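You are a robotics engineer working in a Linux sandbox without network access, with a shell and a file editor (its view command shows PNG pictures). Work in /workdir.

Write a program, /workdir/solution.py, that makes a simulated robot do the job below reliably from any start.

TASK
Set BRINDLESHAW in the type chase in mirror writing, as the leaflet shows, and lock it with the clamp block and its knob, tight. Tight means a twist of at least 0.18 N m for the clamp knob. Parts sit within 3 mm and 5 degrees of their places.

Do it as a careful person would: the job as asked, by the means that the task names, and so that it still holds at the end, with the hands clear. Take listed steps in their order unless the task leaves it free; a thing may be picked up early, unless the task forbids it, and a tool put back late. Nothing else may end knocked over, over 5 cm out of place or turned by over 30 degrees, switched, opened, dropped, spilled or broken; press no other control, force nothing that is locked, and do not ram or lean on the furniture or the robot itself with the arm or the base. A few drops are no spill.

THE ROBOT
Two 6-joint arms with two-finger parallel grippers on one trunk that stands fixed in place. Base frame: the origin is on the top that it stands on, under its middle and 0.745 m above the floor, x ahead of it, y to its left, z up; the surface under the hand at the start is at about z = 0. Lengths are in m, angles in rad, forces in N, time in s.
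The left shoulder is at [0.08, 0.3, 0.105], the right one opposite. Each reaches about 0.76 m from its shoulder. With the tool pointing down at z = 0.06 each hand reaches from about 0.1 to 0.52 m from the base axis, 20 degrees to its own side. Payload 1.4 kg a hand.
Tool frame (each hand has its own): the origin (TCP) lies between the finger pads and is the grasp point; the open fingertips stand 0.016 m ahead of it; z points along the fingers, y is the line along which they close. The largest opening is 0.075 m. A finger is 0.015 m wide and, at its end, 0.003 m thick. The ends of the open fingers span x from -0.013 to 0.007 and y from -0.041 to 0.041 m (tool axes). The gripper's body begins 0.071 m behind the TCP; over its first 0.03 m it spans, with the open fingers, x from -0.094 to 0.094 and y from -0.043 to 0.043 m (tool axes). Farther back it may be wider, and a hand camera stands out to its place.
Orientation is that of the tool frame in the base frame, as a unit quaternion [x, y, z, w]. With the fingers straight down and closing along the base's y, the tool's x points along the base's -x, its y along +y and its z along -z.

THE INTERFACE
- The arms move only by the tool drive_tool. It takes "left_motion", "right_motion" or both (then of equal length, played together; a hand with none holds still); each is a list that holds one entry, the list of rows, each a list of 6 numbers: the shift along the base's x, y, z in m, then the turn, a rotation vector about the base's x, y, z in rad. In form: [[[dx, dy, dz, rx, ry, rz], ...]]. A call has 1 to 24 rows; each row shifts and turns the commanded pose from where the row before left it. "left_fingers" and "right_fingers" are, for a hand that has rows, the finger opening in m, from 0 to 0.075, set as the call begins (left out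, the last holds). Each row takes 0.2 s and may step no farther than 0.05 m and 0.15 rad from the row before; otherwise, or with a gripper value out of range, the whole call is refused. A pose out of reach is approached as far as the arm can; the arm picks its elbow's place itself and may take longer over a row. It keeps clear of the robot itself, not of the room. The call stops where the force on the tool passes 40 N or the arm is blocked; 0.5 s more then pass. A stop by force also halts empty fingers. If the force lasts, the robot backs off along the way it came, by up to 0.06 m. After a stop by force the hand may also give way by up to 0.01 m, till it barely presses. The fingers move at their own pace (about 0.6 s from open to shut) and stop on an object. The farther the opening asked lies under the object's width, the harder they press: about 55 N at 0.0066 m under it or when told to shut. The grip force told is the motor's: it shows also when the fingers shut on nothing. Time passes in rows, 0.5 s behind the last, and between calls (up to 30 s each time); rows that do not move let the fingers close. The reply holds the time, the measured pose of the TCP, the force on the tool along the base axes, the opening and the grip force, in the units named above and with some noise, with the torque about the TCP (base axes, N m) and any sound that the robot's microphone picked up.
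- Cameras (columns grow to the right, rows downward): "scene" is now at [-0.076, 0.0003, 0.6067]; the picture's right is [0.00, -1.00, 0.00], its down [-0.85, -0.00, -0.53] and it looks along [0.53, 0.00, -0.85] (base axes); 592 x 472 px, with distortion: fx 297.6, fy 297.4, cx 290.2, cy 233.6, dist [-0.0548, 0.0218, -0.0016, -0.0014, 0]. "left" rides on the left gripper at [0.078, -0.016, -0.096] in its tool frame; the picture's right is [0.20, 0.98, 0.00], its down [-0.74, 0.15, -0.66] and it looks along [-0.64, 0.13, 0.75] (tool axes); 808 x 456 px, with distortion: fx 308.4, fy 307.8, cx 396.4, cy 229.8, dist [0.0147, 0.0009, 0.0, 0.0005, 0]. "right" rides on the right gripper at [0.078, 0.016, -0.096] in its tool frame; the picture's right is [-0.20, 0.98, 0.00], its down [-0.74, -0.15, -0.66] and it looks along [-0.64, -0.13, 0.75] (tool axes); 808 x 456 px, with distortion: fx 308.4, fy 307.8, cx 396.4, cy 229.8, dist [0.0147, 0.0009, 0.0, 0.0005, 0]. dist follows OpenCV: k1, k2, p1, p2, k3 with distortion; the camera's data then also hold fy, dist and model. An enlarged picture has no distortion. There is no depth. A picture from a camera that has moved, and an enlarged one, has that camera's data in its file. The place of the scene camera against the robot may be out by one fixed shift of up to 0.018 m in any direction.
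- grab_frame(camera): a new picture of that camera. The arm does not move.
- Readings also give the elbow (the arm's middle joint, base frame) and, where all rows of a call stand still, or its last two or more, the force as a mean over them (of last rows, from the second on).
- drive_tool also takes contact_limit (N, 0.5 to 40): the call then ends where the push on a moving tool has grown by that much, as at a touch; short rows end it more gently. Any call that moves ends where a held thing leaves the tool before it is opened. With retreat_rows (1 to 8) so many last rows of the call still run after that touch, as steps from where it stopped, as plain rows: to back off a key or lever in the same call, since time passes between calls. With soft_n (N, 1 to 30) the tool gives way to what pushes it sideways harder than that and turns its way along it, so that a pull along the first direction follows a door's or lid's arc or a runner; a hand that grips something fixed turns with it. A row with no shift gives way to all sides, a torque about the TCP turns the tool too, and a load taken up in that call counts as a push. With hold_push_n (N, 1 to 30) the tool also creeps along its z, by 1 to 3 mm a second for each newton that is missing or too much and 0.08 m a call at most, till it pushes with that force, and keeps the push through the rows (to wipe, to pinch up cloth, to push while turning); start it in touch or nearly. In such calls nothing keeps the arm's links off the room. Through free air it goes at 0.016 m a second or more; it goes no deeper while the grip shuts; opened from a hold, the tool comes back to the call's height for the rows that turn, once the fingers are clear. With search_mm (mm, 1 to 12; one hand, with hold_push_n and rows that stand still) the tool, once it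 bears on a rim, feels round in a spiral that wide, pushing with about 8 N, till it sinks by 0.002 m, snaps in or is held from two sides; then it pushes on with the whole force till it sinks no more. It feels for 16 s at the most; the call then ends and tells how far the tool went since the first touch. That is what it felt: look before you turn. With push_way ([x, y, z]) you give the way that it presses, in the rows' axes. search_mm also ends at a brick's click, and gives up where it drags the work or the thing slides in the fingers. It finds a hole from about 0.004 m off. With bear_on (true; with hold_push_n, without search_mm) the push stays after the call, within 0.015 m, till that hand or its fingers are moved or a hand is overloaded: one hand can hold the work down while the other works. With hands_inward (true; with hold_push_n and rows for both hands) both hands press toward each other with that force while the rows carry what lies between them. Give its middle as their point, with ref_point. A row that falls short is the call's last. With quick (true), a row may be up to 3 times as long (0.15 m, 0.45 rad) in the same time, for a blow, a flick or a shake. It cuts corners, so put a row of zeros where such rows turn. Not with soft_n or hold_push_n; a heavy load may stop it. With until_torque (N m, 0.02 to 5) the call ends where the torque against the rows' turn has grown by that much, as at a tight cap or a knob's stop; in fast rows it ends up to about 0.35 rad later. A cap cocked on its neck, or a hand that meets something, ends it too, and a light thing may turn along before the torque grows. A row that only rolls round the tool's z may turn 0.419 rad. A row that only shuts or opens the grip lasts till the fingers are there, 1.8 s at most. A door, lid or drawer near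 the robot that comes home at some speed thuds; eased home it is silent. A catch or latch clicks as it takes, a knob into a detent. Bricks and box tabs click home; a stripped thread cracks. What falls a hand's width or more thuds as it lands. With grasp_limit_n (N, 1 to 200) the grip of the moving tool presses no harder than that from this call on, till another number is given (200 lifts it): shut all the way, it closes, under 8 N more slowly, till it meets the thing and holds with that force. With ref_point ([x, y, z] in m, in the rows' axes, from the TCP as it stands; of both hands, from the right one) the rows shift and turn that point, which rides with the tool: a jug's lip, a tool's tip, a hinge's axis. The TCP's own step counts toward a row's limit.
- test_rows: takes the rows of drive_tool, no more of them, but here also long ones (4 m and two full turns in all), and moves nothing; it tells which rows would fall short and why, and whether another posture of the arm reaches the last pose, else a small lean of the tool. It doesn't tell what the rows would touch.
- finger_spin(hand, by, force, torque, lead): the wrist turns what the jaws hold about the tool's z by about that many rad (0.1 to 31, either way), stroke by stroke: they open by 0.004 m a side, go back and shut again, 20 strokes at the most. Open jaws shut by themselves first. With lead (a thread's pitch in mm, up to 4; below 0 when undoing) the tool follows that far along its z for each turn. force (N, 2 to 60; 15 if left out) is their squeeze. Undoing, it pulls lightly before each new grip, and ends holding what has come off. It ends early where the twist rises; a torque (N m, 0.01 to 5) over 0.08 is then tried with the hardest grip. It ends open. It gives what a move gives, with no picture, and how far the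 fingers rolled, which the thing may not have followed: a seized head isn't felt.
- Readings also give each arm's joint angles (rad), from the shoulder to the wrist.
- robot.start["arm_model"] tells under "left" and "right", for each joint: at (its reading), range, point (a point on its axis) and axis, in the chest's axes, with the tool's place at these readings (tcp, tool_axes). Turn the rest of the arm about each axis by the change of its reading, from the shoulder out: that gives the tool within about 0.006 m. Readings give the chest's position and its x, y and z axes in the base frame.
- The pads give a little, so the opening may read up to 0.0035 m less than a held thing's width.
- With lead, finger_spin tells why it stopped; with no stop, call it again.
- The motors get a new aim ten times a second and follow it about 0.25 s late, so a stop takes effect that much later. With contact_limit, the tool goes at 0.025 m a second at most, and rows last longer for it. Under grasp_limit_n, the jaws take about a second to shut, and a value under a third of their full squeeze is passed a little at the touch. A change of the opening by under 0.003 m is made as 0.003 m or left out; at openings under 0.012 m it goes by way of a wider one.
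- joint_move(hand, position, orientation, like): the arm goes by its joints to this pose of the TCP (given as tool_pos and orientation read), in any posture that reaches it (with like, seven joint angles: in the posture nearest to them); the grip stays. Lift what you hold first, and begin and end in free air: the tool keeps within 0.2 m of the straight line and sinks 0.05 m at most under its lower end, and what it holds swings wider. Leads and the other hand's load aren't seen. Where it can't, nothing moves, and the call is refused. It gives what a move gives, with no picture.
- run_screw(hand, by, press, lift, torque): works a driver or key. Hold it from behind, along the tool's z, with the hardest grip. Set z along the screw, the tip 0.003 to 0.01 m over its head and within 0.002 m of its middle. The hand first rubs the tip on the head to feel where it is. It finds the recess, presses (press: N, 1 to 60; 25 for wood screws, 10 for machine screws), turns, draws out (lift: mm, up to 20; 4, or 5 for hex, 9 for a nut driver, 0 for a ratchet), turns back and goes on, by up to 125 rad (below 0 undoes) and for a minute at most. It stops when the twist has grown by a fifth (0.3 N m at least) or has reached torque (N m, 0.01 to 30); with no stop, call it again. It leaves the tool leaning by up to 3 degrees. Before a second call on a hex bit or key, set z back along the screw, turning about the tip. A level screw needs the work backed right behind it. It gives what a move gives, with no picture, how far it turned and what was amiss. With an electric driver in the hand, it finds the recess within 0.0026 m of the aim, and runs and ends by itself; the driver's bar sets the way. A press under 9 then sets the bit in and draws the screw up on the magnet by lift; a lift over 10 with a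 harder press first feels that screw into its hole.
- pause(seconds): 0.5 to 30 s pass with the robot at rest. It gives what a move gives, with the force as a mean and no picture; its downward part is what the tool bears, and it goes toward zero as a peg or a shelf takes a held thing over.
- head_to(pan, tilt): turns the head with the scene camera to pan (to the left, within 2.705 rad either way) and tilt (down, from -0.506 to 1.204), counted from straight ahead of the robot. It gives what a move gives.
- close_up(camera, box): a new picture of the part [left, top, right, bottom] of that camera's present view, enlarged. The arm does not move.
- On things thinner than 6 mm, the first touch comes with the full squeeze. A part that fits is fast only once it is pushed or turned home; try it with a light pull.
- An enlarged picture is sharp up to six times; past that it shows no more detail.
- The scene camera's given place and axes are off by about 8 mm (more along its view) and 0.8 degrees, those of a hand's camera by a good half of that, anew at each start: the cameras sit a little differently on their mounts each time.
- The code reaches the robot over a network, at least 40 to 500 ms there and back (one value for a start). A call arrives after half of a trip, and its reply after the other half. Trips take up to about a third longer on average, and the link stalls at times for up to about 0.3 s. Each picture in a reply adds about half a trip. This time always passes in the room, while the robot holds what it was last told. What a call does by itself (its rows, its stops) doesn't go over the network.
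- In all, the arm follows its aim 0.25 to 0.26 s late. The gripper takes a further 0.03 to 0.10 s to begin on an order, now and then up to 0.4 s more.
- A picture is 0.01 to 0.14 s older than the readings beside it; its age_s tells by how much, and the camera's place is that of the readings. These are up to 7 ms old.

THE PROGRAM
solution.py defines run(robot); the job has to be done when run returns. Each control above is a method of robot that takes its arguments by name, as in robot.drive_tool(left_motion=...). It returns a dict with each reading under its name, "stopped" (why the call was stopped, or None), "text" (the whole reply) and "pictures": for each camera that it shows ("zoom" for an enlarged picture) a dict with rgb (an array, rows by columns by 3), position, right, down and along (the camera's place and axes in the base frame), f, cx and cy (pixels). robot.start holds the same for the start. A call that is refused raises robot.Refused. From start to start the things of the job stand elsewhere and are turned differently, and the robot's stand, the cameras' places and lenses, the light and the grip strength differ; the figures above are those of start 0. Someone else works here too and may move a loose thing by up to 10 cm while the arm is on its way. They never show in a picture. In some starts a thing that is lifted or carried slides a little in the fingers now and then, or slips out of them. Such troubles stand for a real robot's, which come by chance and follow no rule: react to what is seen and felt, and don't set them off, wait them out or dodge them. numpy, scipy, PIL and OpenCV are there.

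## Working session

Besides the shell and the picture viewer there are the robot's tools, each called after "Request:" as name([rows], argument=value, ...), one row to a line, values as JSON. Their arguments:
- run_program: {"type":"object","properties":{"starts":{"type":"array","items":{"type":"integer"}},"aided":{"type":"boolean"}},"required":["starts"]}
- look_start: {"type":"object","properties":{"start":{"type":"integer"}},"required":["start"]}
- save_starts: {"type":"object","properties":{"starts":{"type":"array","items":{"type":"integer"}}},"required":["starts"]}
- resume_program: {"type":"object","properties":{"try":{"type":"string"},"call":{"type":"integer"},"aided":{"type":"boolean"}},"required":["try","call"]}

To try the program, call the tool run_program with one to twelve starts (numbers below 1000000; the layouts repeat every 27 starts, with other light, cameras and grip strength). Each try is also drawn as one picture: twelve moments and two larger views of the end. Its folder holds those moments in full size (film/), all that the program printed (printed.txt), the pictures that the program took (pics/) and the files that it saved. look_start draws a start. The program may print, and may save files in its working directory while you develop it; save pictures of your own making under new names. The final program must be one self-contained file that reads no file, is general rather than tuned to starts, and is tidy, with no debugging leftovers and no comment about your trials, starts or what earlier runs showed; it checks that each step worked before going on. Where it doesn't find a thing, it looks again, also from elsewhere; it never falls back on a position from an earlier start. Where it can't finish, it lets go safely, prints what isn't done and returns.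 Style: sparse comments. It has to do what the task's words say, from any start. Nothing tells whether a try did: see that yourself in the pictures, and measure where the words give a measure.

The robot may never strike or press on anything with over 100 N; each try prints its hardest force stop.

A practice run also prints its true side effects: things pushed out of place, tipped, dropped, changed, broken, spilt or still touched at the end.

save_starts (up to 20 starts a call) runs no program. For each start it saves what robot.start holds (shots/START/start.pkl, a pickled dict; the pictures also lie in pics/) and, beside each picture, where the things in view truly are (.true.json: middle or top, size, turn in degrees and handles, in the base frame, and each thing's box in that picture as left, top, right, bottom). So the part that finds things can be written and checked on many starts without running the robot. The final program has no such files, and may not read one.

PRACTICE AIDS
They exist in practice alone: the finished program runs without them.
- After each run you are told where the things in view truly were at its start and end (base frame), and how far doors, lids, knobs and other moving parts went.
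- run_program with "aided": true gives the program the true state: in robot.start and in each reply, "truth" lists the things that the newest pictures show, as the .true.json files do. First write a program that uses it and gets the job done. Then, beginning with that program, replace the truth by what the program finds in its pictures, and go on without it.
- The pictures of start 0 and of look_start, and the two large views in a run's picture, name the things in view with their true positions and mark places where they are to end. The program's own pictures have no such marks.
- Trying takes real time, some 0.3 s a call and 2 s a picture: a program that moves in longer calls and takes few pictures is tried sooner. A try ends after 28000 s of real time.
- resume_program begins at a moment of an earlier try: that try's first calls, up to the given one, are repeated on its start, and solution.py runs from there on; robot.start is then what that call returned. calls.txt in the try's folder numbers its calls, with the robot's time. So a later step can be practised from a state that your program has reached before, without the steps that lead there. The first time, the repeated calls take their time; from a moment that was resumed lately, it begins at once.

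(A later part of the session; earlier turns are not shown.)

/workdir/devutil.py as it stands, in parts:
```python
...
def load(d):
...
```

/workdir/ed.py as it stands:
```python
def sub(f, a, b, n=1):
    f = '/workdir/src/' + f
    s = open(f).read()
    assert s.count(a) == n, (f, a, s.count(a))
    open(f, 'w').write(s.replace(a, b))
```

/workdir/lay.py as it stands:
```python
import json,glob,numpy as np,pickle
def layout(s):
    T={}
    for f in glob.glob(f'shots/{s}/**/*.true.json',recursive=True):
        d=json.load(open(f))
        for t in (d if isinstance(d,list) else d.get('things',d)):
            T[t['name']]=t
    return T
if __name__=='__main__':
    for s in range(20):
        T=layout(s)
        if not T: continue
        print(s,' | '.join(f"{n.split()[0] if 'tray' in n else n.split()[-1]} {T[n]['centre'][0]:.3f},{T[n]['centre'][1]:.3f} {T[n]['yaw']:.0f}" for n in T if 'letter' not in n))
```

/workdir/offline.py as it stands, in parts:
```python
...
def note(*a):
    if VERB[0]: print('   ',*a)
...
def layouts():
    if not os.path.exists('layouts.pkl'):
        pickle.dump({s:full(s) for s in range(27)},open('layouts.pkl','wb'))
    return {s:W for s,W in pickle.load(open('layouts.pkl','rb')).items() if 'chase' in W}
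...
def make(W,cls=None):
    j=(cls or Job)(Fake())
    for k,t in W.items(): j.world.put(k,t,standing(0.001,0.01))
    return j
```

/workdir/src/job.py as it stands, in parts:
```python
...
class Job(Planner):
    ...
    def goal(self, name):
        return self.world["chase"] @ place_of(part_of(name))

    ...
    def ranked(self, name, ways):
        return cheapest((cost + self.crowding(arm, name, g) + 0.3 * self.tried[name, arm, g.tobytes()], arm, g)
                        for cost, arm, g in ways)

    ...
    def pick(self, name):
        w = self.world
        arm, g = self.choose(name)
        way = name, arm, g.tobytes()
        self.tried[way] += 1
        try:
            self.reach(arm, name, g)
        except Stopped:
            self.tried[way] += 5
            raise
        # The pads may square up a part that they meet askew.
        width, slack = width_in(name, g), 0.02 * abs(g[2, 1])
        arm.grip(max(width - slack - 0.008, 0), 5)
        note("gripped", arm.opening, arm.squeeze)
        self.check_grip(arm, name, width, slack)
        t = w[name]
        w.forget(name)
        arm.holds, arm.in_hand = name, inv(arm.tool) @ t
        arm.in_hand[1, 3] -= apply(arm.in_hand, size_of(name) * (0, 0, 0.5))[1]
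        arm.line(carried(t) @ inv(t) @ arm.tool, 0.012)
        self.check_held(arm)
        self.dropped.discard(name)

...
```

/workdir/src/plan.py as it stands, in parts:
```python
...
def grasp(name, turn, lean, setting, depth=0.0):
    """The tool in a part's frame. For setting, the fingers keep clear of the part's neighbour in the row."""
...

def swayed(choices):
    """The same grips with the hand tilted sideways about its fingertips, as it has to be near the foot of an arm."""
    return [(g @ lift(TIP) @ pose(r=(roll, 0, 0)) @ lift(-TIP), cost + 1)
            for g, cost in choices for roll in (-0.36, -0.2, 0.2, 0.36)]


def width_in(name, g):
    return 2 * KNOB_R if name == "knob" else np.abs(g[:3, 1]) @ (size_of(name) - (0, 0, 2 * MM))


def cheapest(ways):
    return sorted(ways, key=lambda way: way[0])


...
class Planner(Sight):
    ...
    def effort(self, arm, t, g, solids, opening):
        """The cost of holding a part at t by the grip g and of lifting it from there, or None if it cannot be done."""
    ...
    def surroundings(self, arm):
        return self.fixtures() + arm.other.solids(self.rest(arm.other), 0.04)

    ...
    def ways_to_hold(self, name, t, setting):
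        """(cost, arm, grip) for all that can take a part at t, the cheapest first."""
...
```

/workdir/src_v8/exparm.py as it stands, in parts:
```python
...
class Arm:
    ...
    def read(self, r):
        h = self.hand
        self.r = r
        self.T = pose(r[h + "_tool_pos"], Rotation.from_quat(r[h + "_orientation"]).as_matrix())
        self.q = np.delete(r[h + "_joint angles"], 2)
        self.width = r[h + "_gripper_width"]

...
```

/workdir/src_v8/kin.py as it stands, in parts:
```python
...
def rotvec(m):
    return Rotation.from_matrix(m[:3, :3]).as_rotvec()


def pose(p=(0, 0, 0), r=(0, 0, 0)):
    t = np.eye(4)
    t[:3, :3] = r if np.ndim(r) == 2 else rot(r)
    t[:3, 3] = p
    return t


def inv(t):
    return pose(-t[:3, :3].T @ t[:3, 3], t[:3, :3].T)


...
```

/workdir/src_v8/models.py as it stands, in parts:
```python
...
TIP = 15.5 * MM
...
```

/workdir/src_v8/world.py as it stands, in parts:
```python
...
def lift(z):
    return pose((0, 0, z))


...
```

View /workdir/v/a.png

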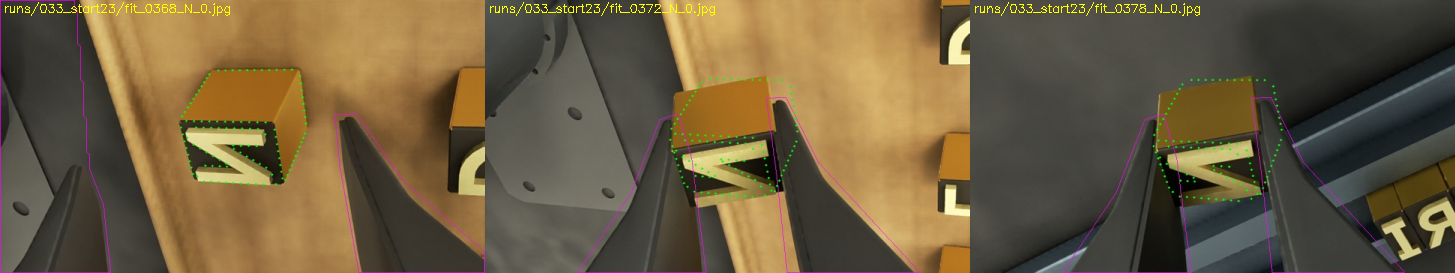

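```bash
cd /workdir && python3 - <<'EOF'
from ed import sub
sub('job.py', """        arm.holds, arm.in_hand = name, inv(arm.tool) @ t
        arm.in_hand[1, 3] -=""", """        arm.holds, arm.in_hand = name, inv(arm.tool) @ t
        if 0.1 < abs(g[2, 1]) < 0.4:
            arm.in_hand = rolled(math.atan(g[2, 1] / g[2, 2])) @ arm.in_hand
        arm.in_hand[1, 3] -=""")
sub('plan.py', """def swayed(choices):
    \"\"\"The same grips with the hand tilted sideways about its fingertips, as it has to be near the foot of an arm.\"\"\"
    return [(g @ lift(TIP) @ pose(r=(roll, 0, 0)) @ lift(-TIP), cost + 1)
            for g, cost in choices for roll in (-0.36, -0.2, 0.2, 0.36)]
""", """def rolled(angle):
    return lift(TIP) @ pose(r=(angle, 0, 0)) @ lift(-TIP)


def swayed(choices):
    \"\"\"The same grips with the hand tilted sideways about its fingertips, as it has to be near the foot of an arm.\"\"\"
    return [(g @ rolled(angle), cost + 1) for g, cost in choices for angle in (-0.36, -0.2, 0.2, 0.36)]
""")
EOF
cat > src/e14.py <<'EOF'


PARTS = ("B", "R", "I", "N", "block", "knob")
_sway = {"B": 0.3, "R": 0.15, "block": 0.3, "knob": 0.3}
_choose, _grips = Job.choose, grips
_rng = np.random.default_rng()
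_block = [(math.pi, 0, 0), (math.pi, 0.2, 0), (math.pi, 0.4, 0), (0, 0.4, 0)]


def _swaying(self, name):
    least = _sway.pop(name, None)
    if least:
        ways = [w for w in self.ranked(name, self.ways_to_hold(name, self.world[name], False)) if least < abs(w[2][2, 1]) < least + 0.1]
        if ways:
            note("FORCED sway", name, ways[0][1].name, round(ways[0][0], 2), rotvec(ways[0][2]))
            return ways[0][1:]
    return _choose(self, name)


_ways_to_set = Job.ways_to_set


def _forced(self, name):
    if name in ("R", "I", "N", "block"):
        if name == "block":
            wanted = _block[_k[0]]
        else:
            wanted = (0, 0.4, 0)
        g = grasp(name, wanted[0], wanted[1], True)
        ways = cheapest((e, arm, g) for arm in self.arms
                        if (e := self.effort(arm, self.goal(name), g, self.surroundings(arm), width_in(name, g) + 0.016)) is not None)
        if ways:
            return ways
    return _ways_to_set(self, name)


_k = [0]
_survey = Job.survey


def _surveying(self):
    _survey(self)
    ok = [k for k, (turn, lean, _) in enumerate(_block) if any(
        self.effort(arm, self.goal("block"), grasp("block", turn, lean, True), self.surroundings(arm), 0.036) is not None for arm in self.arms)]
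    _k[0] = int(_rng.choice(ok)) if ok else 0
    note("FORCED block", ok, _block[_k[0]])


Job.survey = _surveying
Job.choose = _swaying
Job.ways_to_set = _forced
Job.tighten = lambda self: None
EOF
./build.sh plan.py job.py e14.py && python3 - <<'EOF'
import pickle
L=pickle.load(open('/workdir/layouts.pkl','rb'))
print(type(L), len(L))
k=list(L)[0] if isinstance(L,dict) else 0
print(str(L[k])[:600])
EOF
cat offline.py
```

```text
<class 'dict'> 27
{'chase': array([[ 0.25881905,  0.96592583,  0.        ,  0.193     ],
       [-0.96592583,  0.25881905,  0.        ,  0.12      ],
       [ 0.        ,  0.        ,  1.        ,  0.        ],
       [ 0.        ,  0.        ,  0.        ,  1.        ]]), 'block': array([[ 0.93969262, -0.34202014,  0.        ,  0.419     ],
       [ 0.34202014,  0.93969262,  0.        , -0.031     ],
       [ 0.        ,  0.        ,  1.        ,  0.        ],
       [ 0.        ,  0.        ,  0.        ,  1.        ]]), 'knob': array([[ 0.1391731 , -0.99026807,  0.        ,  0.241     ],
       [ 0.99026807,
"""Planning without the simulator: ideal arms, true places."""
import pickle,sys,os,time,glob,json
import numpy as np
from lay import layout
np.set_printoptions(precision=3, suppress=True, linewidth=170)
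for f in 'kin view track models solids find world sight plan job'.split():
    exec(compile(open(f'src/{f}.py').read(),f'src/{f}.py','exec'))
U=np.array([1e3]*3+[57.3]*3)
VERB=[False]
def note(*a):
    if VERB[0]: print('   ',*a)
def show(*a): pass
def check(*a): pass
GRID={'left':dict(E=(-75,27),T=(-25,27),H=(25,27),R=(75,27),A=(-50,-27),I=(0,-27),W=(50,-27)),'right':dict(S=(-75,27),D=(-25,27),L=(25,27),C=(75,27),N=(-25,-27),B=(25,-27))}
def P(t): return pose((*t['centre'][:2],0),(0,0,math.radians(t['yaw'])))
def merged(s):
    T=layout(s)
    for d in glob.glob('runs/*_start*'):
        if int(d.split('start')[1])%27==s and os.path.exists(d+'/log.pkl'):
            first={}
            with open(d+'/log.pkl','rb') as f:
                while True:
                    try: n,name,args,r=pickle.load(f)
                    except Exception: break
                    if n>70: break
                    for t in r.get('truth') or []: first.setdefault(t['name'],t)
            for k,t in first.items(): T.setdefault(k,t)
    return T
def full(s):
    T=merged(s); out={}
    for n,k in (('type chase','chase'),('clamp block','block'),('clamp knob','knob'),('leaflet','card')):
        if n in T: out[k]=P(T[n])
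    for side,g in GRID.items():
        tr=None
        for c,xy in g.items():
            n=f'letter {c.lower()} type'
            if n in T: tr=P(T[n])@pose((-xy[0]*MM,-xy[1]*MM,0))
        if tr is not None:
            for c,xy in g.items(): out[c]=tr@pose((xy[0]*MM,xy[1]*MM,0.004))
    return out
def layouts():
    if not os.path.exists('layouts.pkl'):
        pickle.dump({s:full(s) for s in range(27)},open('layouts.pkl','wb'))
    return {s:W for s,W in pickle.load(open('layouts.pkl','rb')).items() if 'chase' in W}
class Fake:
    def __init__(s): s.start=pickle.load(open('shots/0/start.pkl','rb'))
def make(W,cls=None):
    j=(cls or Job)(Fake())
    for k,t in W.items(): j.world.put(k,t,standing(0.001,0.01))
    return j
```

```bash
cd /workdir && cat > an70.py <<'EOF'
exec(open('offline.py').read())
_block = [(math.pi, 0), (math.pi, 0.2), (math.pi, 0.4), (0, 0.4)]
for s,W in layouts().items():
    j=make(W)
    def ok(name,turn,lean):
        e=[j.effort(a,j.goal(name),grasp(name,turn,lean,True),j.surroundings(a),0.036) for a in j.arms]
        e=[x for x in e if x is not None]
        return round(min(e),1) if e else '-'
    print(s,[ok('block',*b) for b in _block],[ok(n,0,0.4) for n in 'RIN'])
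EOF
python3 an70.py
```

```text
0 ['-', '-', np.float64(1.2), '-'] ['-', '-', '-']
1 [0, 0, 0, np.float64(1.3)] [np.float64(0.6), np.float64(0.4), np.float64(0.3)]
2 [0, 0, np.float64(0.1), 0] ['-', '-', '-']
3 [0, 0, 0, np.float64(1.1)] [0, 0, 0]
4 [0, 0, np.float64(0.3), np.float64(0.4)] ['-', '-', '-']
5 [0, 0, 0, 0] [np.float64(0.1), 0, 0]
6 [np.float64(0.0), np.float64(0.2), np.float64(0.4), 0] [np.float64(0.0), 0, 0]
7 [0, 0, 0, 0] ['-', '-', np.float64(0.7)]
8 [0, np.float64(0.1), '-', np.float64(0.6)] [np.float64(0.4), np.float64(0.5), np.float64(0.5)]
9 ['-', '-', '-', '-'] [np.float64(1.0), np.float64(1.2), '-']
11 [0, 0, 0, 0] ['-', np.float64(0.5), np.float64(0.3)]
12 [np.float64(0.1), np.float64(0.1), np.float64(0.1), np.float64(0.4)] ['-', '-', '-']
13 [0, 0, 0, np.float64(0.5)] [0, 0, 0]
14 ['-', np.float64(0.3), 0, np.float64(0.3)] [0, 0, 0]
15 [np.float64(0.3), np.float64(0.2), np.float64(0.3), np.float64(0.4)] ['-', '-', '-']
16 ['-', '-', '-', np.float64(0.7)] [0, 0, np.float64(0.0)]
17 [0, 0, np.float64(0.2), 0] ['-', '-', '-']
18 [np.float64(0.5), 0, 0, np.float64(0.1)] [0, 0, 0]
19 ['-', '-', '-', np.float64(0.7)] [np.float64(2.0), np.float64(2.1), np.float64(2.2)]
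```

```bash
cd /workdir && python3 - <<'EOF'
import pickle
L=pickle.load(open('layouts.pkl','rb'))
want={1:0,3:1,5:2,13:3,18:2,6:0}
tab=[(round(float(L[s]['chase'][0,3]),3),round(float(L[s]['chase'][1,3]),3),round(float(L[s]['block'][0,3]),3),round(float(L[s]['block'][1,3]),3),k) for s,k in want.items()]
s=open('src/e14.py').read()
s=s.replace("_k[0] = int(_rng.choice(ok)) if ok else 0", f"_k[0] = min({tab}, key=lambda r: np.linalg.norm(np.r_[self.world['chase'][:2, 3], self.world['block'][:2, 3]] - r[:4]))[4]")
open('src/e14.py','w').write(s)
print(tab)
EOF
./build.sh plan.py job.py e14.py
```

```text
[(0.231, -0.091, 0.132, 0.071, 0), (0.226, -0.002, 0.413, -0.1, 1), (0.169, 0.123, 0.343, 0.056, 2), (0.173, 0.123, 0.296, 0.23, 3), (0.245, -0.218, 0.216, -0.404, 2), (0.209, -0.102, 0.165, 0.065, 0)]
```

Request:
run_program(starts=[1,3,5,13,18,6], aided=true)

```text
start 1: the program ran to its end; ended at 588 s after 388 calls; force stops 0; side effects: none; picture: runs/034_start1/film.png
truly, at the start (base frame, m): type chase middle [0.231, -0.091, 0.02], turned 1.0 degrees; letter b type middle [0.206, -0.336, 0.016], turned -99.0 degrees; letter r type middle [0.361, 0.171, 0.016], turned -70.0 degrees; letter i type middle [0.285, 0.223, 0.016], turned -70.0 degrees; letter n type middle [0.214, -0.287, 0.016], turned -99.0 degrees; letter d type middle [0.267, -0.295, 0.016], turned -99.0 degrees; letter l type middle [0.26, -0.344, 0.016], turned -99.0 degrees; letter e type middle [0.31, 0.312, 0.016], turned -70.0 degrees; letter s type middle [0.275, -0.246, 0.016], turned -99.0 degrees; letter h type middle [0.344, 0.218, 0.016], turned -70.0 degrees; letter a type middle [0.268, 0.27, 0.016], turned -70.0 degrees; letter w type middle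 [0.302, 0.176, 0.016], turned -70.0 degrees; clamp block middle [0.132, 0.071, 0.011], turned 114.0 degrees; clamp knob middle [0.317, 0.02, 0.009], turned -156.0 degrees; letter t type middle [0.327, 0.265, 0.016], turned -70.0 degrees; left type tray middle [0.31, 0.232, 0.006], turned -70.0 degrees
truly, at the end (base frame, m): type chase middle [0.231, -0.091, 0.02], turned 1.0 degrees; letter b type middle [0.337, -0.089, 0.024], turned 2.0 degrees; letter r type middle [0.322, -0.089, 0.024], turned 1.0 degrees; letter i type middle [0.31, -0.09, 0.024], turned 1.0 degrees; letter n type middle [0.297, -0.089, 0.024], turned 1.0 degrees; letter d type middle [0.267, -0.295, 0.016], turned -99.0 degrees; letter l type middle [0.26, -0.344, 0.016], turned -99.0 degrees; letter e type middle [0.31, 0.312, 0.016], turned -70.0 degrees; letter s type middle [0.275, -0.246, 0.016], turned -99.0 degrees; letter h type middle [0.344, 0.218, 0.016], turned -70.0 degrees; letter a type middle [0.268, 0.27, 0.016], turned -70.0 degrees; letter w type middle [0.302, 0.176, 0.016], turned -70.0 degrees; clamp block middle [0.149, -0.093, 0.023], turned 1.0 degrees; clamp knob middle [0.134, -0.093, 0.048], turned 142.0 degrees; letter c type middle [0.252, -0.394, 0.016], turned -99.0 degrees; right type tray middle [0.237, -0.316, 0.006], turned -99.0 degrees
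BRINDLESHAW is set and the knob is tight.
real seconds 464 cpu 48 calls 388 troubles at [69, 346]

start 3: the program ran to its end; ended at 821 s after 512 calls; force stops 0; side effects: none; picture: runs/034_start3/film.png
truly, at the start (base frame, m): type chase middle [0.226, -0.002, 0.02], turned 34.0 degrees; letter b type middle [0.263, -0.308, 0.016], turned -82.0 degrees; letter r type middle [0.408, 0.223, 0.016], turned -91.0 degrees; letter i type middle [0.355, 0.299, 0.016], turned -91.0 degrees; letter n type middle [0.256, -0.259, 0.016], turned -82.0 degrees; letter d type middle [0.31, -0.251, 0.016], turned -82.0 degrees; letter l type middle [0.317, -0.301, 0.016], turned -82.0 degrees; letter e type middle [0.411, 0.373, 0.016], turned -91.0 degrees; letter s type middle [0.303, -0.202, 0.016], turned -82.0 degrees; letter h type middle [0.409, 0.273, 0.016], turned -91.0 degrees; letter a type middle [0.356, 0.349, 0.016], turned -91.0 degrees; letter w type middle [0.355, 0.249, 0.016], turned -91.0 degrees; clamp block middle [0.413, -0.1, 0.011], turned -58.0 degrees; clamp knob middle [-0.005, -0.146, 0.009], turned 95.0 degrees; letter t type middle [0.41, 0.323, 0.016], turned -91.0 degrees; left type tray middle [0.382, 0.299, 0.006], turned -91.0 degrees
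truly, at the end (base frame, m): type chase middle [0.226, -0.002, 0.02], turned 34.0 degrees; letter b type middle [0.313, 0.057, 0.024], turned 34.0 degrees; letter r type middle [0.301, 0.049, 0.024], turned 34.0 degrees; letter i type middle [0.291, 0.043, 0.024], turned 34.0 degrees; letter n type middle [0.281, 0.035, 0.024], turned 34.0 degrees; letter d type middle [0.31, -0.251, 0.016], turned -82.0 degrees; letter l type middle [0.317, -0.301, 0.016], turned -82.0 degrees; letter e type middle [0.411, 0.373, 0.016], turned -91.0 degrees; letter s type middle [0.303, -0.202, 0.016], turned -82.0 degrees; letter h type middle [0.409, 0.273, 0.016], turned -91.0 degrees; letter a type middle [0.356, 0.349, 0.016], turned -91.0 degrees; letter w type middle [0.355, 0.249, 0.016], turned -91.0 degrees; clamp block middle [0.158, -0.047, 0.023], turned 34.0 degrees; clamp knob middle [0.145, -0.055, 0.048], turned -70.0 degrees; letter c type middle [0.324, -0.35, 0.016], turned -82.0 degrees; right type tray middle [0.287, -0.28, 0.006], turned -82.0 degrees
BRINDLESHAW is set and the knob is tight.
real seconds 608 cpu 76 calls 512 troubles at [105, 113, 208, 461]

start 5: the program ran to its end; ended at 575 s after 406 calls; force stops 0; side effects: none; picture: runs/034_start5/film.png
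truly, at the start (base frame, m): type chase middle [0.169, 0.123, 0.02], turned -134.0 degrees; letter b type middle [0.25, -0.183, 0.016], turned -67.0 degrees; letter r type middle [0.376, 0.343, 0.016], turned -92.0 degrees; letter i type middle [0.325, 0.42, 0.016], turned -92.0 degrees; letter n type middle [0.231, -0.137, 0.016], turned -67.0 degrees; letter d type middle [0.281, -0.116, 0.016], turned -67.0 degrees; letter l type middle [0.3, -0.162, 0.016], turned -67.0 degrees; letter e type middle [0.381, 0.493, 0.016], turned -92.0 degrees; letter s type middle [0.261, -0.07, 0.016], turned -67.0 degrees; letter h type middle [0.378, 0.393, 0.016], turned -92.0 degrees; letter a type middle [0.327, 0.47, 0.016], turned -92.0 degrees; letter w type middle [0.323, 0.37, 0.016], turned -92.0 degrees; clamp block middle [0.343, 0.056, 0.011], turned -63.0 degrees; clamp knob middle [0.173, 0.292, 0.009], turned -5.0 degrees; letter c type middle [0.32, -0.208, 0.016], turned -67.0 degrees; left type tray middle [0.352, 0.419, 0.006], turned -92.0 degrees
truly, at the end (base frame, m): type chase middle [0.169, 0.123, 0.02], turned -134.0 degrees; letter b type middle [0.096, 0.048, 0.024], turned -133.0 degrees; letter r type middle [0.106, 0.058, 0.024], turned -133.0 degrees; letter i type middle [0.114, 0.067, 0.024], turned -134.0 degrees; letter n type middle [0.123, 0.076, 0.024], turned -134.0 degrees; letter d type middle [0.281, -0.116, 0.016], turned -67.0 degrees; letter l type middle [0.3, -0.162, 0.016], turned -67.0 degrees; letter e type middle [0.381, 0.493, 0.016], turned -92.0 degrees; letter s type middle [0.261, -0.07, 0.016], turned -67.0 degrees; letter h type middle [0.378, 0.393, 0.016], turned -92.0 degrees; letter a type middle [0.327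, 0.47, 0.016], turned -92.0 degrees; letter w type middle [0.323, 0.37, 0.016], turned -92.0 degrees; clamp block middle [0.226, 0.182, 0.023], turned -134.0 degrees; clamp knob middle [0.237, 0.193, 0.048], turned 40.0 degrees; left type tray middle [0.352, 0.419, 0.006], turned -92.0 degrees; letter t type middle [0.38, 0.443, 0.016], turned -92.0 degrees
BRINDLESHAW is set and the knob is tight.
real seconds 449 cpu 55 calls 406 troubles at []

start 13: the program ran to its end; ended at 647 s after 450 calls; force stops 0; side effects: none; picture: runs/034_start13/film.png
truly, at the start (base frame, m): type chase middle [0.173, 0.123, 0.02], turned -2.0 degrees; letter b type middle [0.162, -0.086, 0.016], turned -111.0 degrees; letter r type middle [0.343, 0.352, 0.016], turned -71.0 degrees; letter i type middle [0.267, 0.405, 0.016], turned -71.0 degrees; letter n type middle [0.179, -0.04, 0.016], turned -111.0 degrees; letter d type middle [0.23, -0.059, 0.016], turned -111.0 degrees; letter l type middle [0.212, -0.105, 0.016], turned -111.0 degrees; letter s type middle [0.248, -0.012, 0.016], turned -111.0 degrees; letter h type middle [0.327, 0.399, 0.016], turned -71.0 degrees; letter w type middle [0.284, 0.358, 0.016], turned -71.0 degrees; clamp block middle [0.296, 0.23, 0.011], turned 143.0 degrees; clamp knob middle [0.376, 0.059, 0.009], turned 51.0 degrees; leaflet middle [0.532, 0.305, 0.133], turned -92.0 degrees; left type tray middle [0.293, 0.414, 0.006], turned -71.0 degrees; letter t type middle [0.31, 0.447, 0.016], turned -71.0 degrees; letter c type middle [0.195, -0.152, 0.016], turned -111.0 degrees
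truly, at the end (base frame, m): type chase middle [0.173, 0.123, 0.02], turned -2.0 degrees; letter b type middle [0.278, 0.119, 0.024], turned -2.0 degrees; letter r type middle [0.264, 0.12, 0.024], turned -2.0 degrees; letter i type middle [0.252, 0.12, 0.024], turned -2.0 degrees; letter n type middle [0.239, 0.121, 0.024], turned -2.0 degrees; letter d type middle [0.23, -0.059, 0.016], turned -111.0 degrees; letter l type middle [0.212, -0.105, 0.016], turned -111.0 degrees; letter e type middle [0.294, 0.494, 0.016], turned -71.0 degrees; letter s type middle [0.248, -0.012, 0.016], turned -111.0 degrees; letter h type middle [0.327, 0.399, 0.016], turned -71.0 degrees; letter a type middle [0.251, 0.453, 0.016], turned -71.0 degrees; letter w type middle [0.284, 0.358, 0.016], turned -71.0 degrees; clamp block middle [0.09, 0.127, 0.023], turned -2.0 degrees; clamp knob middle [0.076, 0.127, 0.048], turned 140.0 degrees; letter t type middle [0.31, 0.447, 0.016], turned -71.0 degrees; left type tray middle [0.293, 0.414, 0.006], turned -71.0 degrees
BRINDLESHAW is set and the knob is tight.
real seconds 526 cpu 55 calls 450 troubles at [392, 398]

start 18: the program ran to its end; ended at 1119 s after 669 calls; force stops 0; side effects: none; picture: runs/034_start18/film.png
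truly, at the start (base frame, m): type chase middle [0.245, -0.218, 0.02], turned 124.0 degrees; letter b type middle [0.202, 0.132, 0.016], turned 79.0 degrees; letter r type middle [0.06, -0.459, 0.016], turned 94.0 degrees; letter i type middle [0.119, -0.53, 0.016], turned 94.0 degrees; letter n type middle [0.192, 0.083, 0.016], turned 79.0 degrees; letter d type middle [0.139, 0.094, 0.016], turned 79.0 degrees; letter l type middle [0.149, 0.143, 0.016], turned 79.0 degrees; letter e type middle [0.07, -0.608, 0.016], turned 94.0 degrees; letter s type middle [0.129, 0.045, 0.016], turned 79.0 degrees; letter h type middle [0.064, -0.508, 0.016], turned 94.0 degrees; letter a type middle [0.122, -0.58, 0.016], turned 94.0 degrees; letter w type middle [0.116, -0.48, 0.016], turned 94.0 degrees; clamp knob middle [0.06, -0.094, 0.009], turned -91.0 degrees; letter c type middle [0.159, 0.192, 0.016], turned 79.0 degrees; right type tray middle [0.17, 0.113, 0.006], turned 79.0 degrees; left type tray middle [0.092, -0.532, 0.006], turned 94.0 degrees
truly, at the end (base frame, m): type chase middle [0.244, -0.219, 0.02], turned 124.0 degrees; letter b type middle [0.185, -0.131, 0.024], turned 124.0 degrees; letter r type middle [0.193, -0.143, 0.024], turned 124.0 degrees; letter i type middle [0.2, -0.152, 0.024], turned 124.0 degrees; letter n type middle [0.208, -0.164, 0.024], turned 124.0 degrees; letter d type middle [0.139, 0.094, 0.016], turned 79.0 degrees; letter l type middle [0.149, 0.143, 0.016], turned 79.0 degrees; letter e type middle [0.07, -0.608, 0.016], turned 94.0 degrees; letter s type middle [0.129, 0.045, 0.016], turned 79.0 degrees; letter h type middle [0.064, -0.508, 0.016], turned 94.0 degrees; letter a type middle [0.122, -0.58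, 0.016], turned 94.0 degrees; letter w type middle [0.116, -0.48, 0.016], turned 94.0 degrees; clamp block middle [0.29, -0.287, 0.023], turned 125.0 degrees; clamp knob middle [0.299, -0.299, 0.048], turned 59.0 degrees; left type tray middle [0.092, -0.532, 0.006], turned 94.0 degrees; letter t type middle [0.067, -0.558, 0.016], turned 94.0 degrees
BRINDLESHAW is set and the knob is tight.
real seconds 768 cpu 77 calls 669 troubles at [167, 622]

start 6: the program ran to its end; ended at 1081 s after 555 calls; force stops 0; side effects: none; picture: runs/034_start6/film.png
truly, at the start (base frame, m): type chase middle [0.209, -0.102, 0.02], turned -144.0 degrees; letter b type middle [0.301, -0.458, 0.016], turned -85.0 degrees; letter r type middle [0.292, 0.098, 0.016], turned -101.0 degrees; letter i type middle [0.254, 0.182, 0.016], turned -101.0 degrees; letter n type middle [0.297, -0.408, 0.016], turned -85.0 degrees; letter d type middle [0.351, -0.403, 0.016], turned -85.0 degrees; letter l type middle [0.355, -0.453, 0.016], turned -85.0 degrees; letter e type middle [0.322, 0.245, 0.016], turned -101.0 degrees; letter s type middle [0.346, -0.354, 0.016], turned -85.0 degrees; letter h type middle [0.302, 0.147, 0.016], turned -101.0 degrees; letter a type middle [0.264, 0.231, 0.016], turned -101.0 degrees; letter w type middle [0.244, 0.133, 0.016], turned -101.0 degrees; clamp block middle [0.165, 0.065, 0.011], turned 100.0 degrees; clamp knob middle [0.113, -0.427, 0.009], turned -96.0 degrees; letter t type middle [0.312, 0.196, 0.016], turned -101.0 degrees; right type tray middle [0.326, -0.431, 0.006], turned -85.0 degrees
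truly, at the end (base frame, m): type chase middle [0.209, -0.102, 0.02], turned -144.0 degrees; letter b type middle [0.123, -0.164, 0.024], turned -144.0 degrees; letter r type middle [0.135, -0.156, 0.024], turned -144.0 degrees; letter i type middle [0.144, -0.149, 0.024], turned -144.0 degrees; letter n type middle [0.155, -0.142, 0.024], turned -144.0 degrees; letter d type middle [0.351, -0.403, 0.016], turned -85.0 degrees; letter l type middle [0.355, -0.453, 0.016], turned -85.0 degrees; letter e type middle [0.322, 0.245, 0.016], turned -101.0 degrees; letter s type middle [0.346, -0.354, 0.016], turned -85.0 degrees; letter h type middle [0.302, 0.147, 0.016], turned -101.0 degrees; letter a type middle [0.264, 0.231, 0.016], turned -101.0 degrees; letter w type middle [0.244, 0.133, 0.016], turned -101.0 degrees; clamp block middle [0.275, -0.054, 0.023], turned -143.0 degrees; clamp knob middle [0.287, -0.046, 0.048], turned 103.0 degrees; right type tray middle [0.326, -0.431, 0.006], turned -85.0 degrees; letter c type middle [0.359, -0.503, 0.016], turned -85.0 degrees
BRINDLESHAW is set and the knob is tight.
real seconds 745 cpu 79 calls 555 troubles at [463, 470, 482]
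```

```bash
cd /workdir; for s in 1 3 5 13 18 6; do echo "== $s"; grep -E "TROUBLE|STOPPED|MOVED|WRONG|SET|FALLEN|ASKEW|relay|direct|FORCED" runs/034_start$s/notes.txt | cut -c1-130; done
```

```text
== 1
67 FORCED block [0 1 2 3] (3.141592653589793, 0, 0)
67 FORCED sway B right 3.44 [-0.0 -3.1  0.6]
69 TROUBLE Trouble('B lies elsewhere')
71 direct B right 0.78 [0.0 2.8 0.0]
103 SET B [ 0.2 -0.0  0.1 -0.4  0.1  0.2]
103 FORCED sway R left 2.1 [0.0 3.1 0.3]
123 direct R left 0.57 [3.1 0.0 0.6]
162 SET R [-0.7  0.4  0.6 -0.4  0.1  0.1]
162 relay I left 0.31 [ 2.2 -2.2 -0.0] 0.64 [280.0   0.0]
183 direct I left 0.45 [3.1 0.0 0.6]
221 SET I [ 0.6 -0.2  0.8 -0.4  0.1 -0.0]
221 relay N right 0.3 [3.1 0.0 0.0] 0.62 [260.0   0.0]
241 direct N left 0.37 [3.1 0.0 0.6]
287 SET N [ 0.1  0.4  1.2 -0.3  0.3  0.3]
287 FORCED sway block left 6.52 [-2.8 -0.0 -0.0]
337 SET block [ 0.4 -0.1  1.3 -0.3 -0.1  0.1]
337 FORCED sway knob left 8.81 [2.6 1.4 0.6]
346 TROUBLE Trouble('the fingers do not get down around knob')
349 direct knob left 0.58 [ 2.1  2.1 -0.3]
379 SET knob [ -1.5  -0.9   6.6  -0.3  -0.2 -69.0]
== 3
69 FORCED block [0 1 2 3] (3.141592653589793, 0.2, 0)
69 FORCED sway B right 2.71 [-2.8 -0.0 -0.0]
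91 direct B left 0.01 [3.1 0.0 0.0]
105 TROUBLE Trouble('B is not under the hand')
108 direct B left 0.11 [ 3.1 -0.0 -0.3]
113 MOVED 3324 B
113 TROUBLE Trouble('B lies elsewhere')
115 direct B left 0.47 [ 3.1 -0.0 -0.5]
150 SET B [-0.2 -0.3  0.4 -0.5 -0.5 -0.7]
150 FORCED sway R left 2.1 [-2.9 -0.0 -0.0]
173 relay R left 0.31 [3.1 0.0 0.0] 0.14 [360.0  80.0]
193 relay R left 0.31 [0.0 3.1 0.0] 0.07 [360.0  80.0]
208 STOPPED stopped in row 6 (left hand): the held thing left the tool; the commanded pose is now the measured one [  1.9  -8.3 -1
208 TROUBLE Stopped('stopped in row 6 (left hand): the held thing left the tool; the commanded pose is now the measured one')
216 FALLEN left R3 0.93 97 [333.0  92.3   0.4] [  0.3  -0.2 150.2]
216 relay R3 left 0.31 [ 2.2 -2.2 -0.0] 0.09 [240.0 120.0]
220 FALLEN left R3 0.92 58 [332.7  89.8   0.8] [  0.2   1.5 150.2]
238 FALLEN left R3 0.94 67 [239.8 119.2   1.5] [  0.7   0.8 179.3]
238 direct R3 right 0.01 [-0.0 -2.5 -0.0]
244 FALLEN right R3 0.92 59 [239.1 123.5   3.8] [  2.9   0.6 179.2]
260 direct R left 0.02 [3.1 0.0 0.6]
294 SET R [-1.0 -0.2  0.5 -0.4 -0.4  0.0]
294 direct I left 1.92 [3.1 0.0 0.6]
330 SET I [ 0.5 -0.1  0.5 -0.4 -0.4  0.2]
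330 relay N right 0.31 [3.1 0.0 0.0] 0.09 [320.0 -20.0]
357 direct N left 0.01 [3.1 0.0 0.6]
395 SET N [ 0.3 -0.4  0.6 -0.4 -0.3  0.6]
395 FORCED sway block right 7.07 [-2.8 -0.0 -0.0]
420 direct block right 0.04 [-0.0 -2.9 -0.0]
454 SET block [-0.2 -0.2  0.2 -0.7  0.0 -0.3]
454 FORCED sway knob right 9.29 [ 0.6 -2.7 -0.4]
461 STOPPED right hand out of reach, approached as far as the arm can [  7.9  16.1  35.6 -44.7  11.8   5.2]
461 TROUBLE Stopped('right hand out of reach, approached as far as the arm can')
464 direct knob right 0.38 [3.1 0.0 0.0]
503 SET knob [  1.0  -0.2   5.1  -0.6   0.7 166.3]
== 5
57 MOVED 40 S
77 FORCED block [0 1 2 3] (3.141592653589793, 0.4, 0)
77 FORCED sway B right 2.7 [-2.8 -0.0 -0.0]
100 direct B left 0.68 [3.1 0.0 0.3]
135 SET B [ 0.4  0.0  1.4  0.6 -0.4  0.6]
135 FORCED sway R left 2.1 [-2.9 -0.0 -0.0]
155 direct R left 0.0 [3.1 0.0 0.6]
183 SET R [ 0.7  0.0  1.4  0.5 -0.5  1.2]
183 relay I left 0.3 [ 2.2 -2.2 -0.0] 0.08 [180.0   0.0]
201 direct I left 0.01 [3.1 0.0 0.6]
237 SET I [ 0.2  0.2  1.4  0.7 -0.4  0.2]
237 relay N right 0.3 [0.0 3.1 0.0] 0.22 [220.0  40.0]
258 direct N left 0.0 [3.1 0.0 0.6]
292 SET N [ 0.4 -0.1  1.7  0.5 -0.5  0.7]
292 FORCED sway block right 7.1 [-2.8 -0.0 -0.0]
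312 direct block left 0.01 [-0.0 -2.7 -0.0]
343 SET block [-0.4 -0.1  1.3  0.5 -0.5  0.5]
343 FORCED sway knob left 9.72 [ 1.5 -2.5 -0.5]
368 direct knob left 0.19 [3.1 0.0 0.0]
397 SET knob [  1.0  -0.0   6.2  -0.5  -0.8 174.2]
== 13
33 MOVED 46 T
63 FORCED block [0 1 2 3] (0, 0.4, 0)
63 FORCED sway B right 2.7 [2.8 0.0 0.0]
83 direct B left 0.61 [0.0 2.8 0.0]
122 SET B [ 0.1  0.1  0.5 -0.2 -0.2  0.1]
122 FORCED sway R left 2.1 [-2.9 -0.0 -0.0]
143 direct R right 0.01 [3.1 0.0 0.6]
183 SET R [ 1.4 -0.1  0.8 -0.1 -0.1 -0.0]
183 relay I left 0.3 [0.0 3.1 0.0] 0.46 [320.0  40.0]
204 relay I left 0.3 [ 2.2 -2.2 -0.0] 0.09 [320.0  40.0]
227 direct I right 0.02 [3.1 0.0 0.6]
269 SET I [ 1.3 -0.3  0.8  0.1  0.1 -0.0]
269 relay N right 0.31 [3.1 0.0 0.0] 0.17 [340.0  20.0]
291 direct N right 0.01 [3.1 0.0 0.6]
333 SET N [ 1.1  0.1  1.1  0.2  0.1 -0.1]
333 FORCED sway block left 6.51 [2.8 0.0 0.0]
380 SET block [ 1.4  0.7  1.9 -0.0 -0.5  0.0]
380 FORCED sway knob left 8.88 [-1.3  2.4 -0.2]
392 TROUBLE Trouble('knob is not seen in the hand')
398 TROUBLE Trouble('knob cannot be set from here')
408 direct knob left 0.77 [ 2.2 -2.2 -0.0]
441 SET knob [ 0.5 -0.2  6.6  0.2 -0.2 82.1]
== 18
64 FORCED block [0 1 2 3] (3.141592653589793, 0.4, 0)
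64 FORCED sway B right 2.71 [-2.0  2.0 -0.4]
84 direct B right 0.01 [3.1 0.0 0.0]
117 SET B [-0.2  0.0  0.4 -0.3  0.0  0.0]
117 FORCED sway R right 2.54 [-2.2 -2.1 -0.5]
141 relay R right 0.36 [2.2 2.2 0.0] 0.07 [160.0 -80.0]
158 relay R left 0.31 [2.2 2.2 0.0] 0.07 [160.0 -80.0]
166 MOVED 826 R
167 TROUBLE Trouble('R lies elsewhere')
170 direct R right 0.01 [3.1 0.0 0.6]
201 SET R [-0.7  0.1  0.5 -0.3  0.2 -0.3]
201 relay I right 0.3 [3.1 0.0 0.0] 0.08 [160.0 -80.0]
221 relay I right 0.3 [0.0 3.1 0.0] 0.08 [160.0 -80.0]
240 relay I right 0.33 [2.2 2.2 0.0] 0.08 [160.0 -80.0]
260 direct I right 1.68 [3.1 0.0 0.6]
301 SET I [ 0.8 -0.6  0.7 -0.5  0.1  0.1]
301 relay N left 0.3 [3.1 0.0 0.0] 0.18 [160.0 -80.0]
320 relay N right 0.31 [0.0 3.1 0.0] 0.1 [160.0 -80.0]
341 relay N right 0.31 [3.1 0.0 0.0] 0.1 [160.0 -80.0]
362 relay N right 0.3 [2.2 2.2 0.0] 0.1 [160.0 -80.0]
380 relay N left 0.31 [2.2 2.2 0.0] 0.1 [160.0 -80.0]
400 relay N left 0.45 [ 2.2 -2.2 -0.0] 0.19 [160.0 -80.0]
418 relay N right 0.61 [3.1 0.0 0.5] 0.1 [160.0 -80.0]
438 relay N left 0.61 [2.2 2.2 0.0] 0.1 [160.0 -80.0]
462 relay N right 0.6 [2.2 2.2 0.0] 0.1 [160.0 -80.0]
485 relay N left 0.61 [-2.1 -2.1 -0.3] 0.1 [160.0 -80.0]
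508 relay N left 0.65 [-2.0  2.0  0.4] 0.1 [160.0 -80.0]
526 relay N left 0.65 [ 2.2 -2.2 -0.0] 0.19 [160.0 -80.0]
544 relay N right 0.66 [0.0 2.8 0.0] 0.1 [160.0 -80.0]
581 SET N [-0.2 -0.6  0.2 -0.7  0.0 -0.6]
581 FORCED sway block right 7.03 [2.8 0.0 0.0]
614 SET block [ 0.3 -0.0  1.2 -0.7  0.0  0.3]
614 FORCED sway knob left 9.41 [-1.8 -1.9  0.1]
622 TROUBLE Trouble('the fingers do not get down around knob')
625 direct knob right 1.86 [-1.4  2.5  0.2]
660 SET knob [-1.8  3.5  6.7 -0.6  0.6 69.8]
== 6
34 MOVED 40 block
204 FORCED block [0 1 2 3] (3.141592653589793, 0, 0)
204 FORCED sway B right 2.7 [0.0 3.1 0.6]
222 direct B left 1.22 [0.0 2.8 0.0]
256 SET B [-0.5  0.3 -0.2  0.2  0.2 -0.6]
256 FORCED sway R right 2.09 [-2.1 -2.1  0.2]
280 direct R left 0.27 [3.1 0.0 0.6]
314 SET R [-0.3 -0.5  0.2  0.1  0.2  0.3]
314 direct I left 2.14 [3.1 0.0 0.6]
345 SET I [ 0.4 -0.4  0.2  0.2  0.3  0.3]
345 direct N right 0.35 [3.1 0.0 0.6]
381 SET N [0.0 0.4 0.6 0.3 0.4 0.0]
381 FORCED sway block left 6.62 [2.8 0.0 0.0]
407 direct block left 0.03 [0.0 3.1 0.0]
451 SET block [-0.5  0.3  1.0  0.3  0.1  0.6]
451 FORCED sway knob right 9.2 [-0.1  2.8  0.5]
463 TROUBLE Trouble('knob is not seen in the hand')
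470 TROUBLE Trouble('knob cannot be set from here')
482 TROUBLE Trouble('knob is not where it was')
489 FALLEN right knob1 0.86 75 [346.5  19.6  -1.5] [ 35.5 -30.3  79.4]
489 ASKEW knob1 6698 [ 35.6 -30.2  79.4] [346.5  19.6  -1.5]
489 direct knob1 right 1.57 [-0.0 -2.5 -0.0]
491 FALLEN right knob1 0.88 74 [351.8  17.4  -1.8] [ 18.5 -44.1  70.6]
511 direct knob right 0.2 [ 2.2 -2.2 -0.0]
539 STOPPED stopped in row 23 (right hand): the torque grew by the amount asked; the commanded pose is now the measured one [  4.2
545 SET knob [0.6 1.4 6.7 0.3 0.2 7.6]
```

```bash
cd /workdir && awk '$1>=301 && $1<=345' runs/034_start18/notes.txt | grep -v "verify\|settle" | cut -c1-150; cat replay.py | head -50
```

```text
301 follow chase 0.83 0.87 451 [-1.3  2.7 -0.2  0.6  0.1 -0.1]
301    truth chase [-0.8  0.0 -0.7  0.3] 
301 follow I 0.99 0.99 54 [ 1.9 -0.1  0.4  0.1  0.2  0.5]
301    truth I [-0.7 -0.7  0.5  0.4] 
301 misjudged 0.7
301 SET I [ 0.8 -0.6  0.7 -0.5  0.1  0.1]
301 relay N left 0.3 [3.1 0.0 0.0] 0.18 [160.0 -80.0]
301 route right 0 16 0.025
302 route left 0 29 0.025
305    truth N [ 2.9 -0.7 -0.2 -0.4] 
307 follow N 0.88 0.86 113 [-0.2  0.3  0.2  0.4 -0.0 -0.3]
307    truth N [ 2.9 -0.7 -0.1 -0.5] 
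308 at grasp [ 0.1 -0.2  0.3  0.2  0.1  0.2] [ 0.7 -0.6  0.7 -0.8  1.3 -0.7]
309 gripped 0.0202 56.0
311 held N 1 0.78 63 [ 0.1  0.1  1.3  0.3  0.8 -0.3]
311 grip low, front 8.9 -1.9
311 route left 0 20 0.025
314 held N 1 0.8 63 [-0.8 -0.3 -1.3 -0.6 -0.3  0.3]
320    truth N [-2.3 -4.5  0.1 -0.2] 
320 relay N right 0.31 [0.0 3.1 0.0] 0.1 [160.0 -80.0]
320 route left 0 31 0.025
322 route right 0 32 0.025
325    truth N [ 0.0 -3.7  0.1 -0.2] 
328 follow N 0.71 0.72 113 [ 0.5  0.3  0.7  0.4 -0.9  0.2]
328    truth N [-0.5 -3.9  0.2 -0.1] 
329 at grasp [-0.2  0.9 -0.8  0.4  0.1 -0.3] [-0.5 -3.0 -1.9  0.7  1.3  2.6]
330 gripped 0.0202 56.1
332 held N 1 0.65 70 [ 0.4 -0.0  0.3  0.2 -1.3  0.7]
332 grip low, front 11.0 -2.9
332 route right 0 1 0.025
335 held N 1 0.69 71 [-0.1  0.0  0.2  0.1 -0.1  0.0]
341    truth N [ 0.1 -3.3  0.1 -0.1] 
341 relay N right 0.31 [3.1 0.0 0.0] 0.1 [160.0 -80.0]
341 route right 0 40 0.025
344    truth N [-0.7 -2.4  0.0 -0.3] 
"""Replays a logged run through a solution file. usage: from replay import *; g=loadsol(path); replay(g,dir)"""
import os,sys,pickle,glob,numpy as np
from PIL import Image
class Diverged(BaseException): pass
class Fake:
    class Refused(Exception): pass
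    def __init__(s,d,upto=10**9):
        s.d=d; s.calls=[]; s.upto=upto
        import devutil
        s.calls=[c for c in devutil.load(d) if c[1]!='note']
        s.k=0; s.truth={}; s.n=0; s.start=s.full(s.calls[0])
    def full(s,c):
        n,name,a,r=c; r=dict(r)
        for t in r.get('truth') or []: s.truth[t['name']]=t
        pics={}
        for cam,p in r['pictures'].items():
            pics[cam]=dict(p,rgb=p['rgb'])
        r['pictures']=pics
        return r
    def __getattr__(s,name):
        def call(**kw):
            s.k+=1
            if s.k>=len(s.calls) or s.k>s.upto: raise Diverged('end')
            c=s.calls[s.k]
            if c[1]!=name: raise Diverged(f'{s.k}: {name} vs {c[1]}')
            s.n=c[0]
            return s.full(c)
        return call
def loadsol(path,notes='/dev/null'):
    src=open(path).read().replace('open("notes.txt", "w")',f'open("{notes}", "w")')
    g={'__name__':'sol'}; exec(compile(src,path,'exec'),g)
    g['show']=lambda *a:None
    return g
def replay(g,d,upto=10**9):
    r=Fake(d,upto); g['LOG']=r
    try: g['_run'](r)
    except Diverged as e: print(d,'diverged',e,file=sys.stderr)
    return r
```

```bash
cd /workdir && ls runs/034_start13/ | grep -E "fit_039[0-9]"; ls runs/034_start6/ | grep -E "fit_04[67][0-9]"; awk '$1>=380 && $1<=400' runs/034_start13/notes.txt | cut -c1-140;  awk '$1>=451 && $1<=483' runs/034_start6/notes.txt | cut -c1-140
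```

```text
fit_0392_knob_0.jpg
fit_0397_chase_0.jpg
fit_0397_chase_1.jpg
fit_0398_knob_0.jpg
fit_0463_knob_0.jpg
fit_0469_chase_0.jpg
fit_0469_chase_1.jpg
fit_0470_knob_0.jpg
fit_0474_knob_0.jpg
380 follow chase 0.78 0.87 343 [ 1.3  0.8 -0.2  0.3  0.2  0.1]
380    truth chase [18.3 -6.1 -0.7 -2.8] 
380 follow block 0.77 0.74 84 [ 1.3  1.9  3.5 -0.7 -1.3  0.3]
380    truth block [20.3 -0.9  1.2 -2.7] 
380 SET block [ 1.4  0.7  1.9 -0.0 -0.5  0.0]
380 FORCED sway knob left 8.88 [-1.3  2.4 -0.2]
380 route left 0 46 0.025
383 follow knob 0.94 0.94 82 [-0.5  1.9 -1.2  0.0  0.5  0.3]
383    truth knob [ -2.3 -21.8  -0.2 -62.1] 
384 settle [0.1 0.4 2.0] [-0.3  2.2  6.7 -8.0 -1.5  4.1]
385 follow knob 0.96 0.96 82 [-0.6 -1.7  0.1  0.1  0.2 -0.3]
385    truth knob [ -2.4 -21.9  -0.2 -62.2] 
386 settle [ 0.2 -0.9  0.8] [-2.6  0.6  1.9  0.8 -3.2  1.0]
387 settle [ 0.6 -0.3  1.5] [-2.2  1.2  4.0 -3.3 -6.3 -2.8]
388 follow knob 0.96 0.96 82 [-0.1 -0.3 -0.0  0.1  0.1 -0.0]
388    truth knob [ -2.4 -21.9  -0.2 -62.2] 
389 at grasp [-1.4 -2.0 -4.9 -0.2  0.1  0.0] [-1.7 -0.1  0.5 -2.4 -0.0 -2.7]
390 gripped 0.0295 49.5
392 held knob 1 0.28 72 [ 0.1  0.2  0.4  2.8  2.1 -6.7]
392 held knob 3 0.26 74 [-1.4  1.9 -2.4 -1.5  7.0  1.7]
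392 held knob 6 0.3 74 [ 2.1  5.6 -3.7  3.6 -4.2  2.0]
392 TROUBLE Trouble('knob is not seen in the hand')
394 route left 0 12 0.025
397 follow chase 0.74 0.68 485 [ 3.8  2.1  1.7  0.3 -0.6  0.2]
397    truth chase [18.5 -5.5 -1.0 -2.8] 
398 held knob 1 0.24 74 [ 0.7  1.4 -0.5  1.5  0.1 -1.4]
398 held knob 3 0.79 77 [-3.2  2.6  0.4  9.5 16.8  6.6]
398 TROUBLE Trouble('knob cannot be set from here')
399 route left 0 22 0.025
451 follow chase 0.8 0.78 566 [-2.6 -0.3 -0.5 -0.3 -0.1  0.2]
451    truth chase [ 8.4 -5.9 -0.7 -0.3] 
451 follow block 0.96 0.94 78 [-0.5  0.1 -0.5  0.1 -0.5  0.5]
451    truth block [ 7.0 -5.4  0.3 -0.7] 
451 SET block [-0.5  0.3  1.0  0.3  0.1  0.6]
451 FORCED sway knob right 9.2 [-0.1  2.8  0.5]
451 route left 0 30 0.025
453 route right 0 21 0.025
455 follow knob 0.51 0.49 81 [ 1.5 -4.2 -0.5 -0.5  0.1  0.7]
457 verify right knob 0.9 0.9 164 [ 0.2 -0.5  0.4 -0.2  1.0 -7.1]
457    truth knob [  7.8 -13.7  -0.2  88.8] 
458 settle [-0.1 -0.3  0.1] [-0.1 -2.6  1.2 -1.6  0.2  1.3]
459 follow knob 0.97 0.97 81 [0.4 0.0 0.7 0.2 1.1 0.5]
459    truth knob [  8.2 -12.5  -0.1  89.3] 
460 at grasp [-1.4  2.9 -4.5  0.0  0.4  0.3] [ 0.4 -1.5 -0.9  1.0  1.8  2.0]
461 gripped 0.0295 55.8
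463 held knob 1 0.32 71 [ 0.1  0.5  0.3 -0.2 -1.4  3.2]
463 held knob 3 0.32 71 [ 1.6 -4.7 -0.4 -7.1 -1.6 -3.4]
463 held knob 6 0.38 73 [  2.5  -4.6  -1.0 -10.3  -2.7  -7.7]
463 TROUBLE Trouble('knob is not seen in the hand')
465 route right 0 33 0.025
469 follow chase 0.81 0.87 218 [-1.7 -1.8 -0.1  0.3  0.3 -0.2]
469    truth chase [ 8.4 -6.0 -0.7 -0.2] 
470 held knob 1 0.33 72 [-0.6  0.7  0.5 -0.8  0.1  4.1]
470 held knob 3 0.34 71 [-0.6  0.1  0.7 -2.7 -0.4  3.8]
470 held knob 6 0.76 73 [ -0.4  -4.4   1.0 -20.3   1.0  -6.6]
470 TROUBLE Trouble('knob cannot be set from here')
471 route right 0 18 0.025
474 held knob 1 0.75 72 [ 0.0  0.1  0.0  0.3 -0.1  0.3]
480 follow knob 0.15 0.18 81 [ -4.8 -11.6  -0.3  -0.0  -0.1  -1.2]
482 verify right knob 0.24 0.23 162 [-1.0  2.6 -0.3 -0.0 -0.1  5.5]
482 TROUBLE Trouble('knob is not where it was')
```

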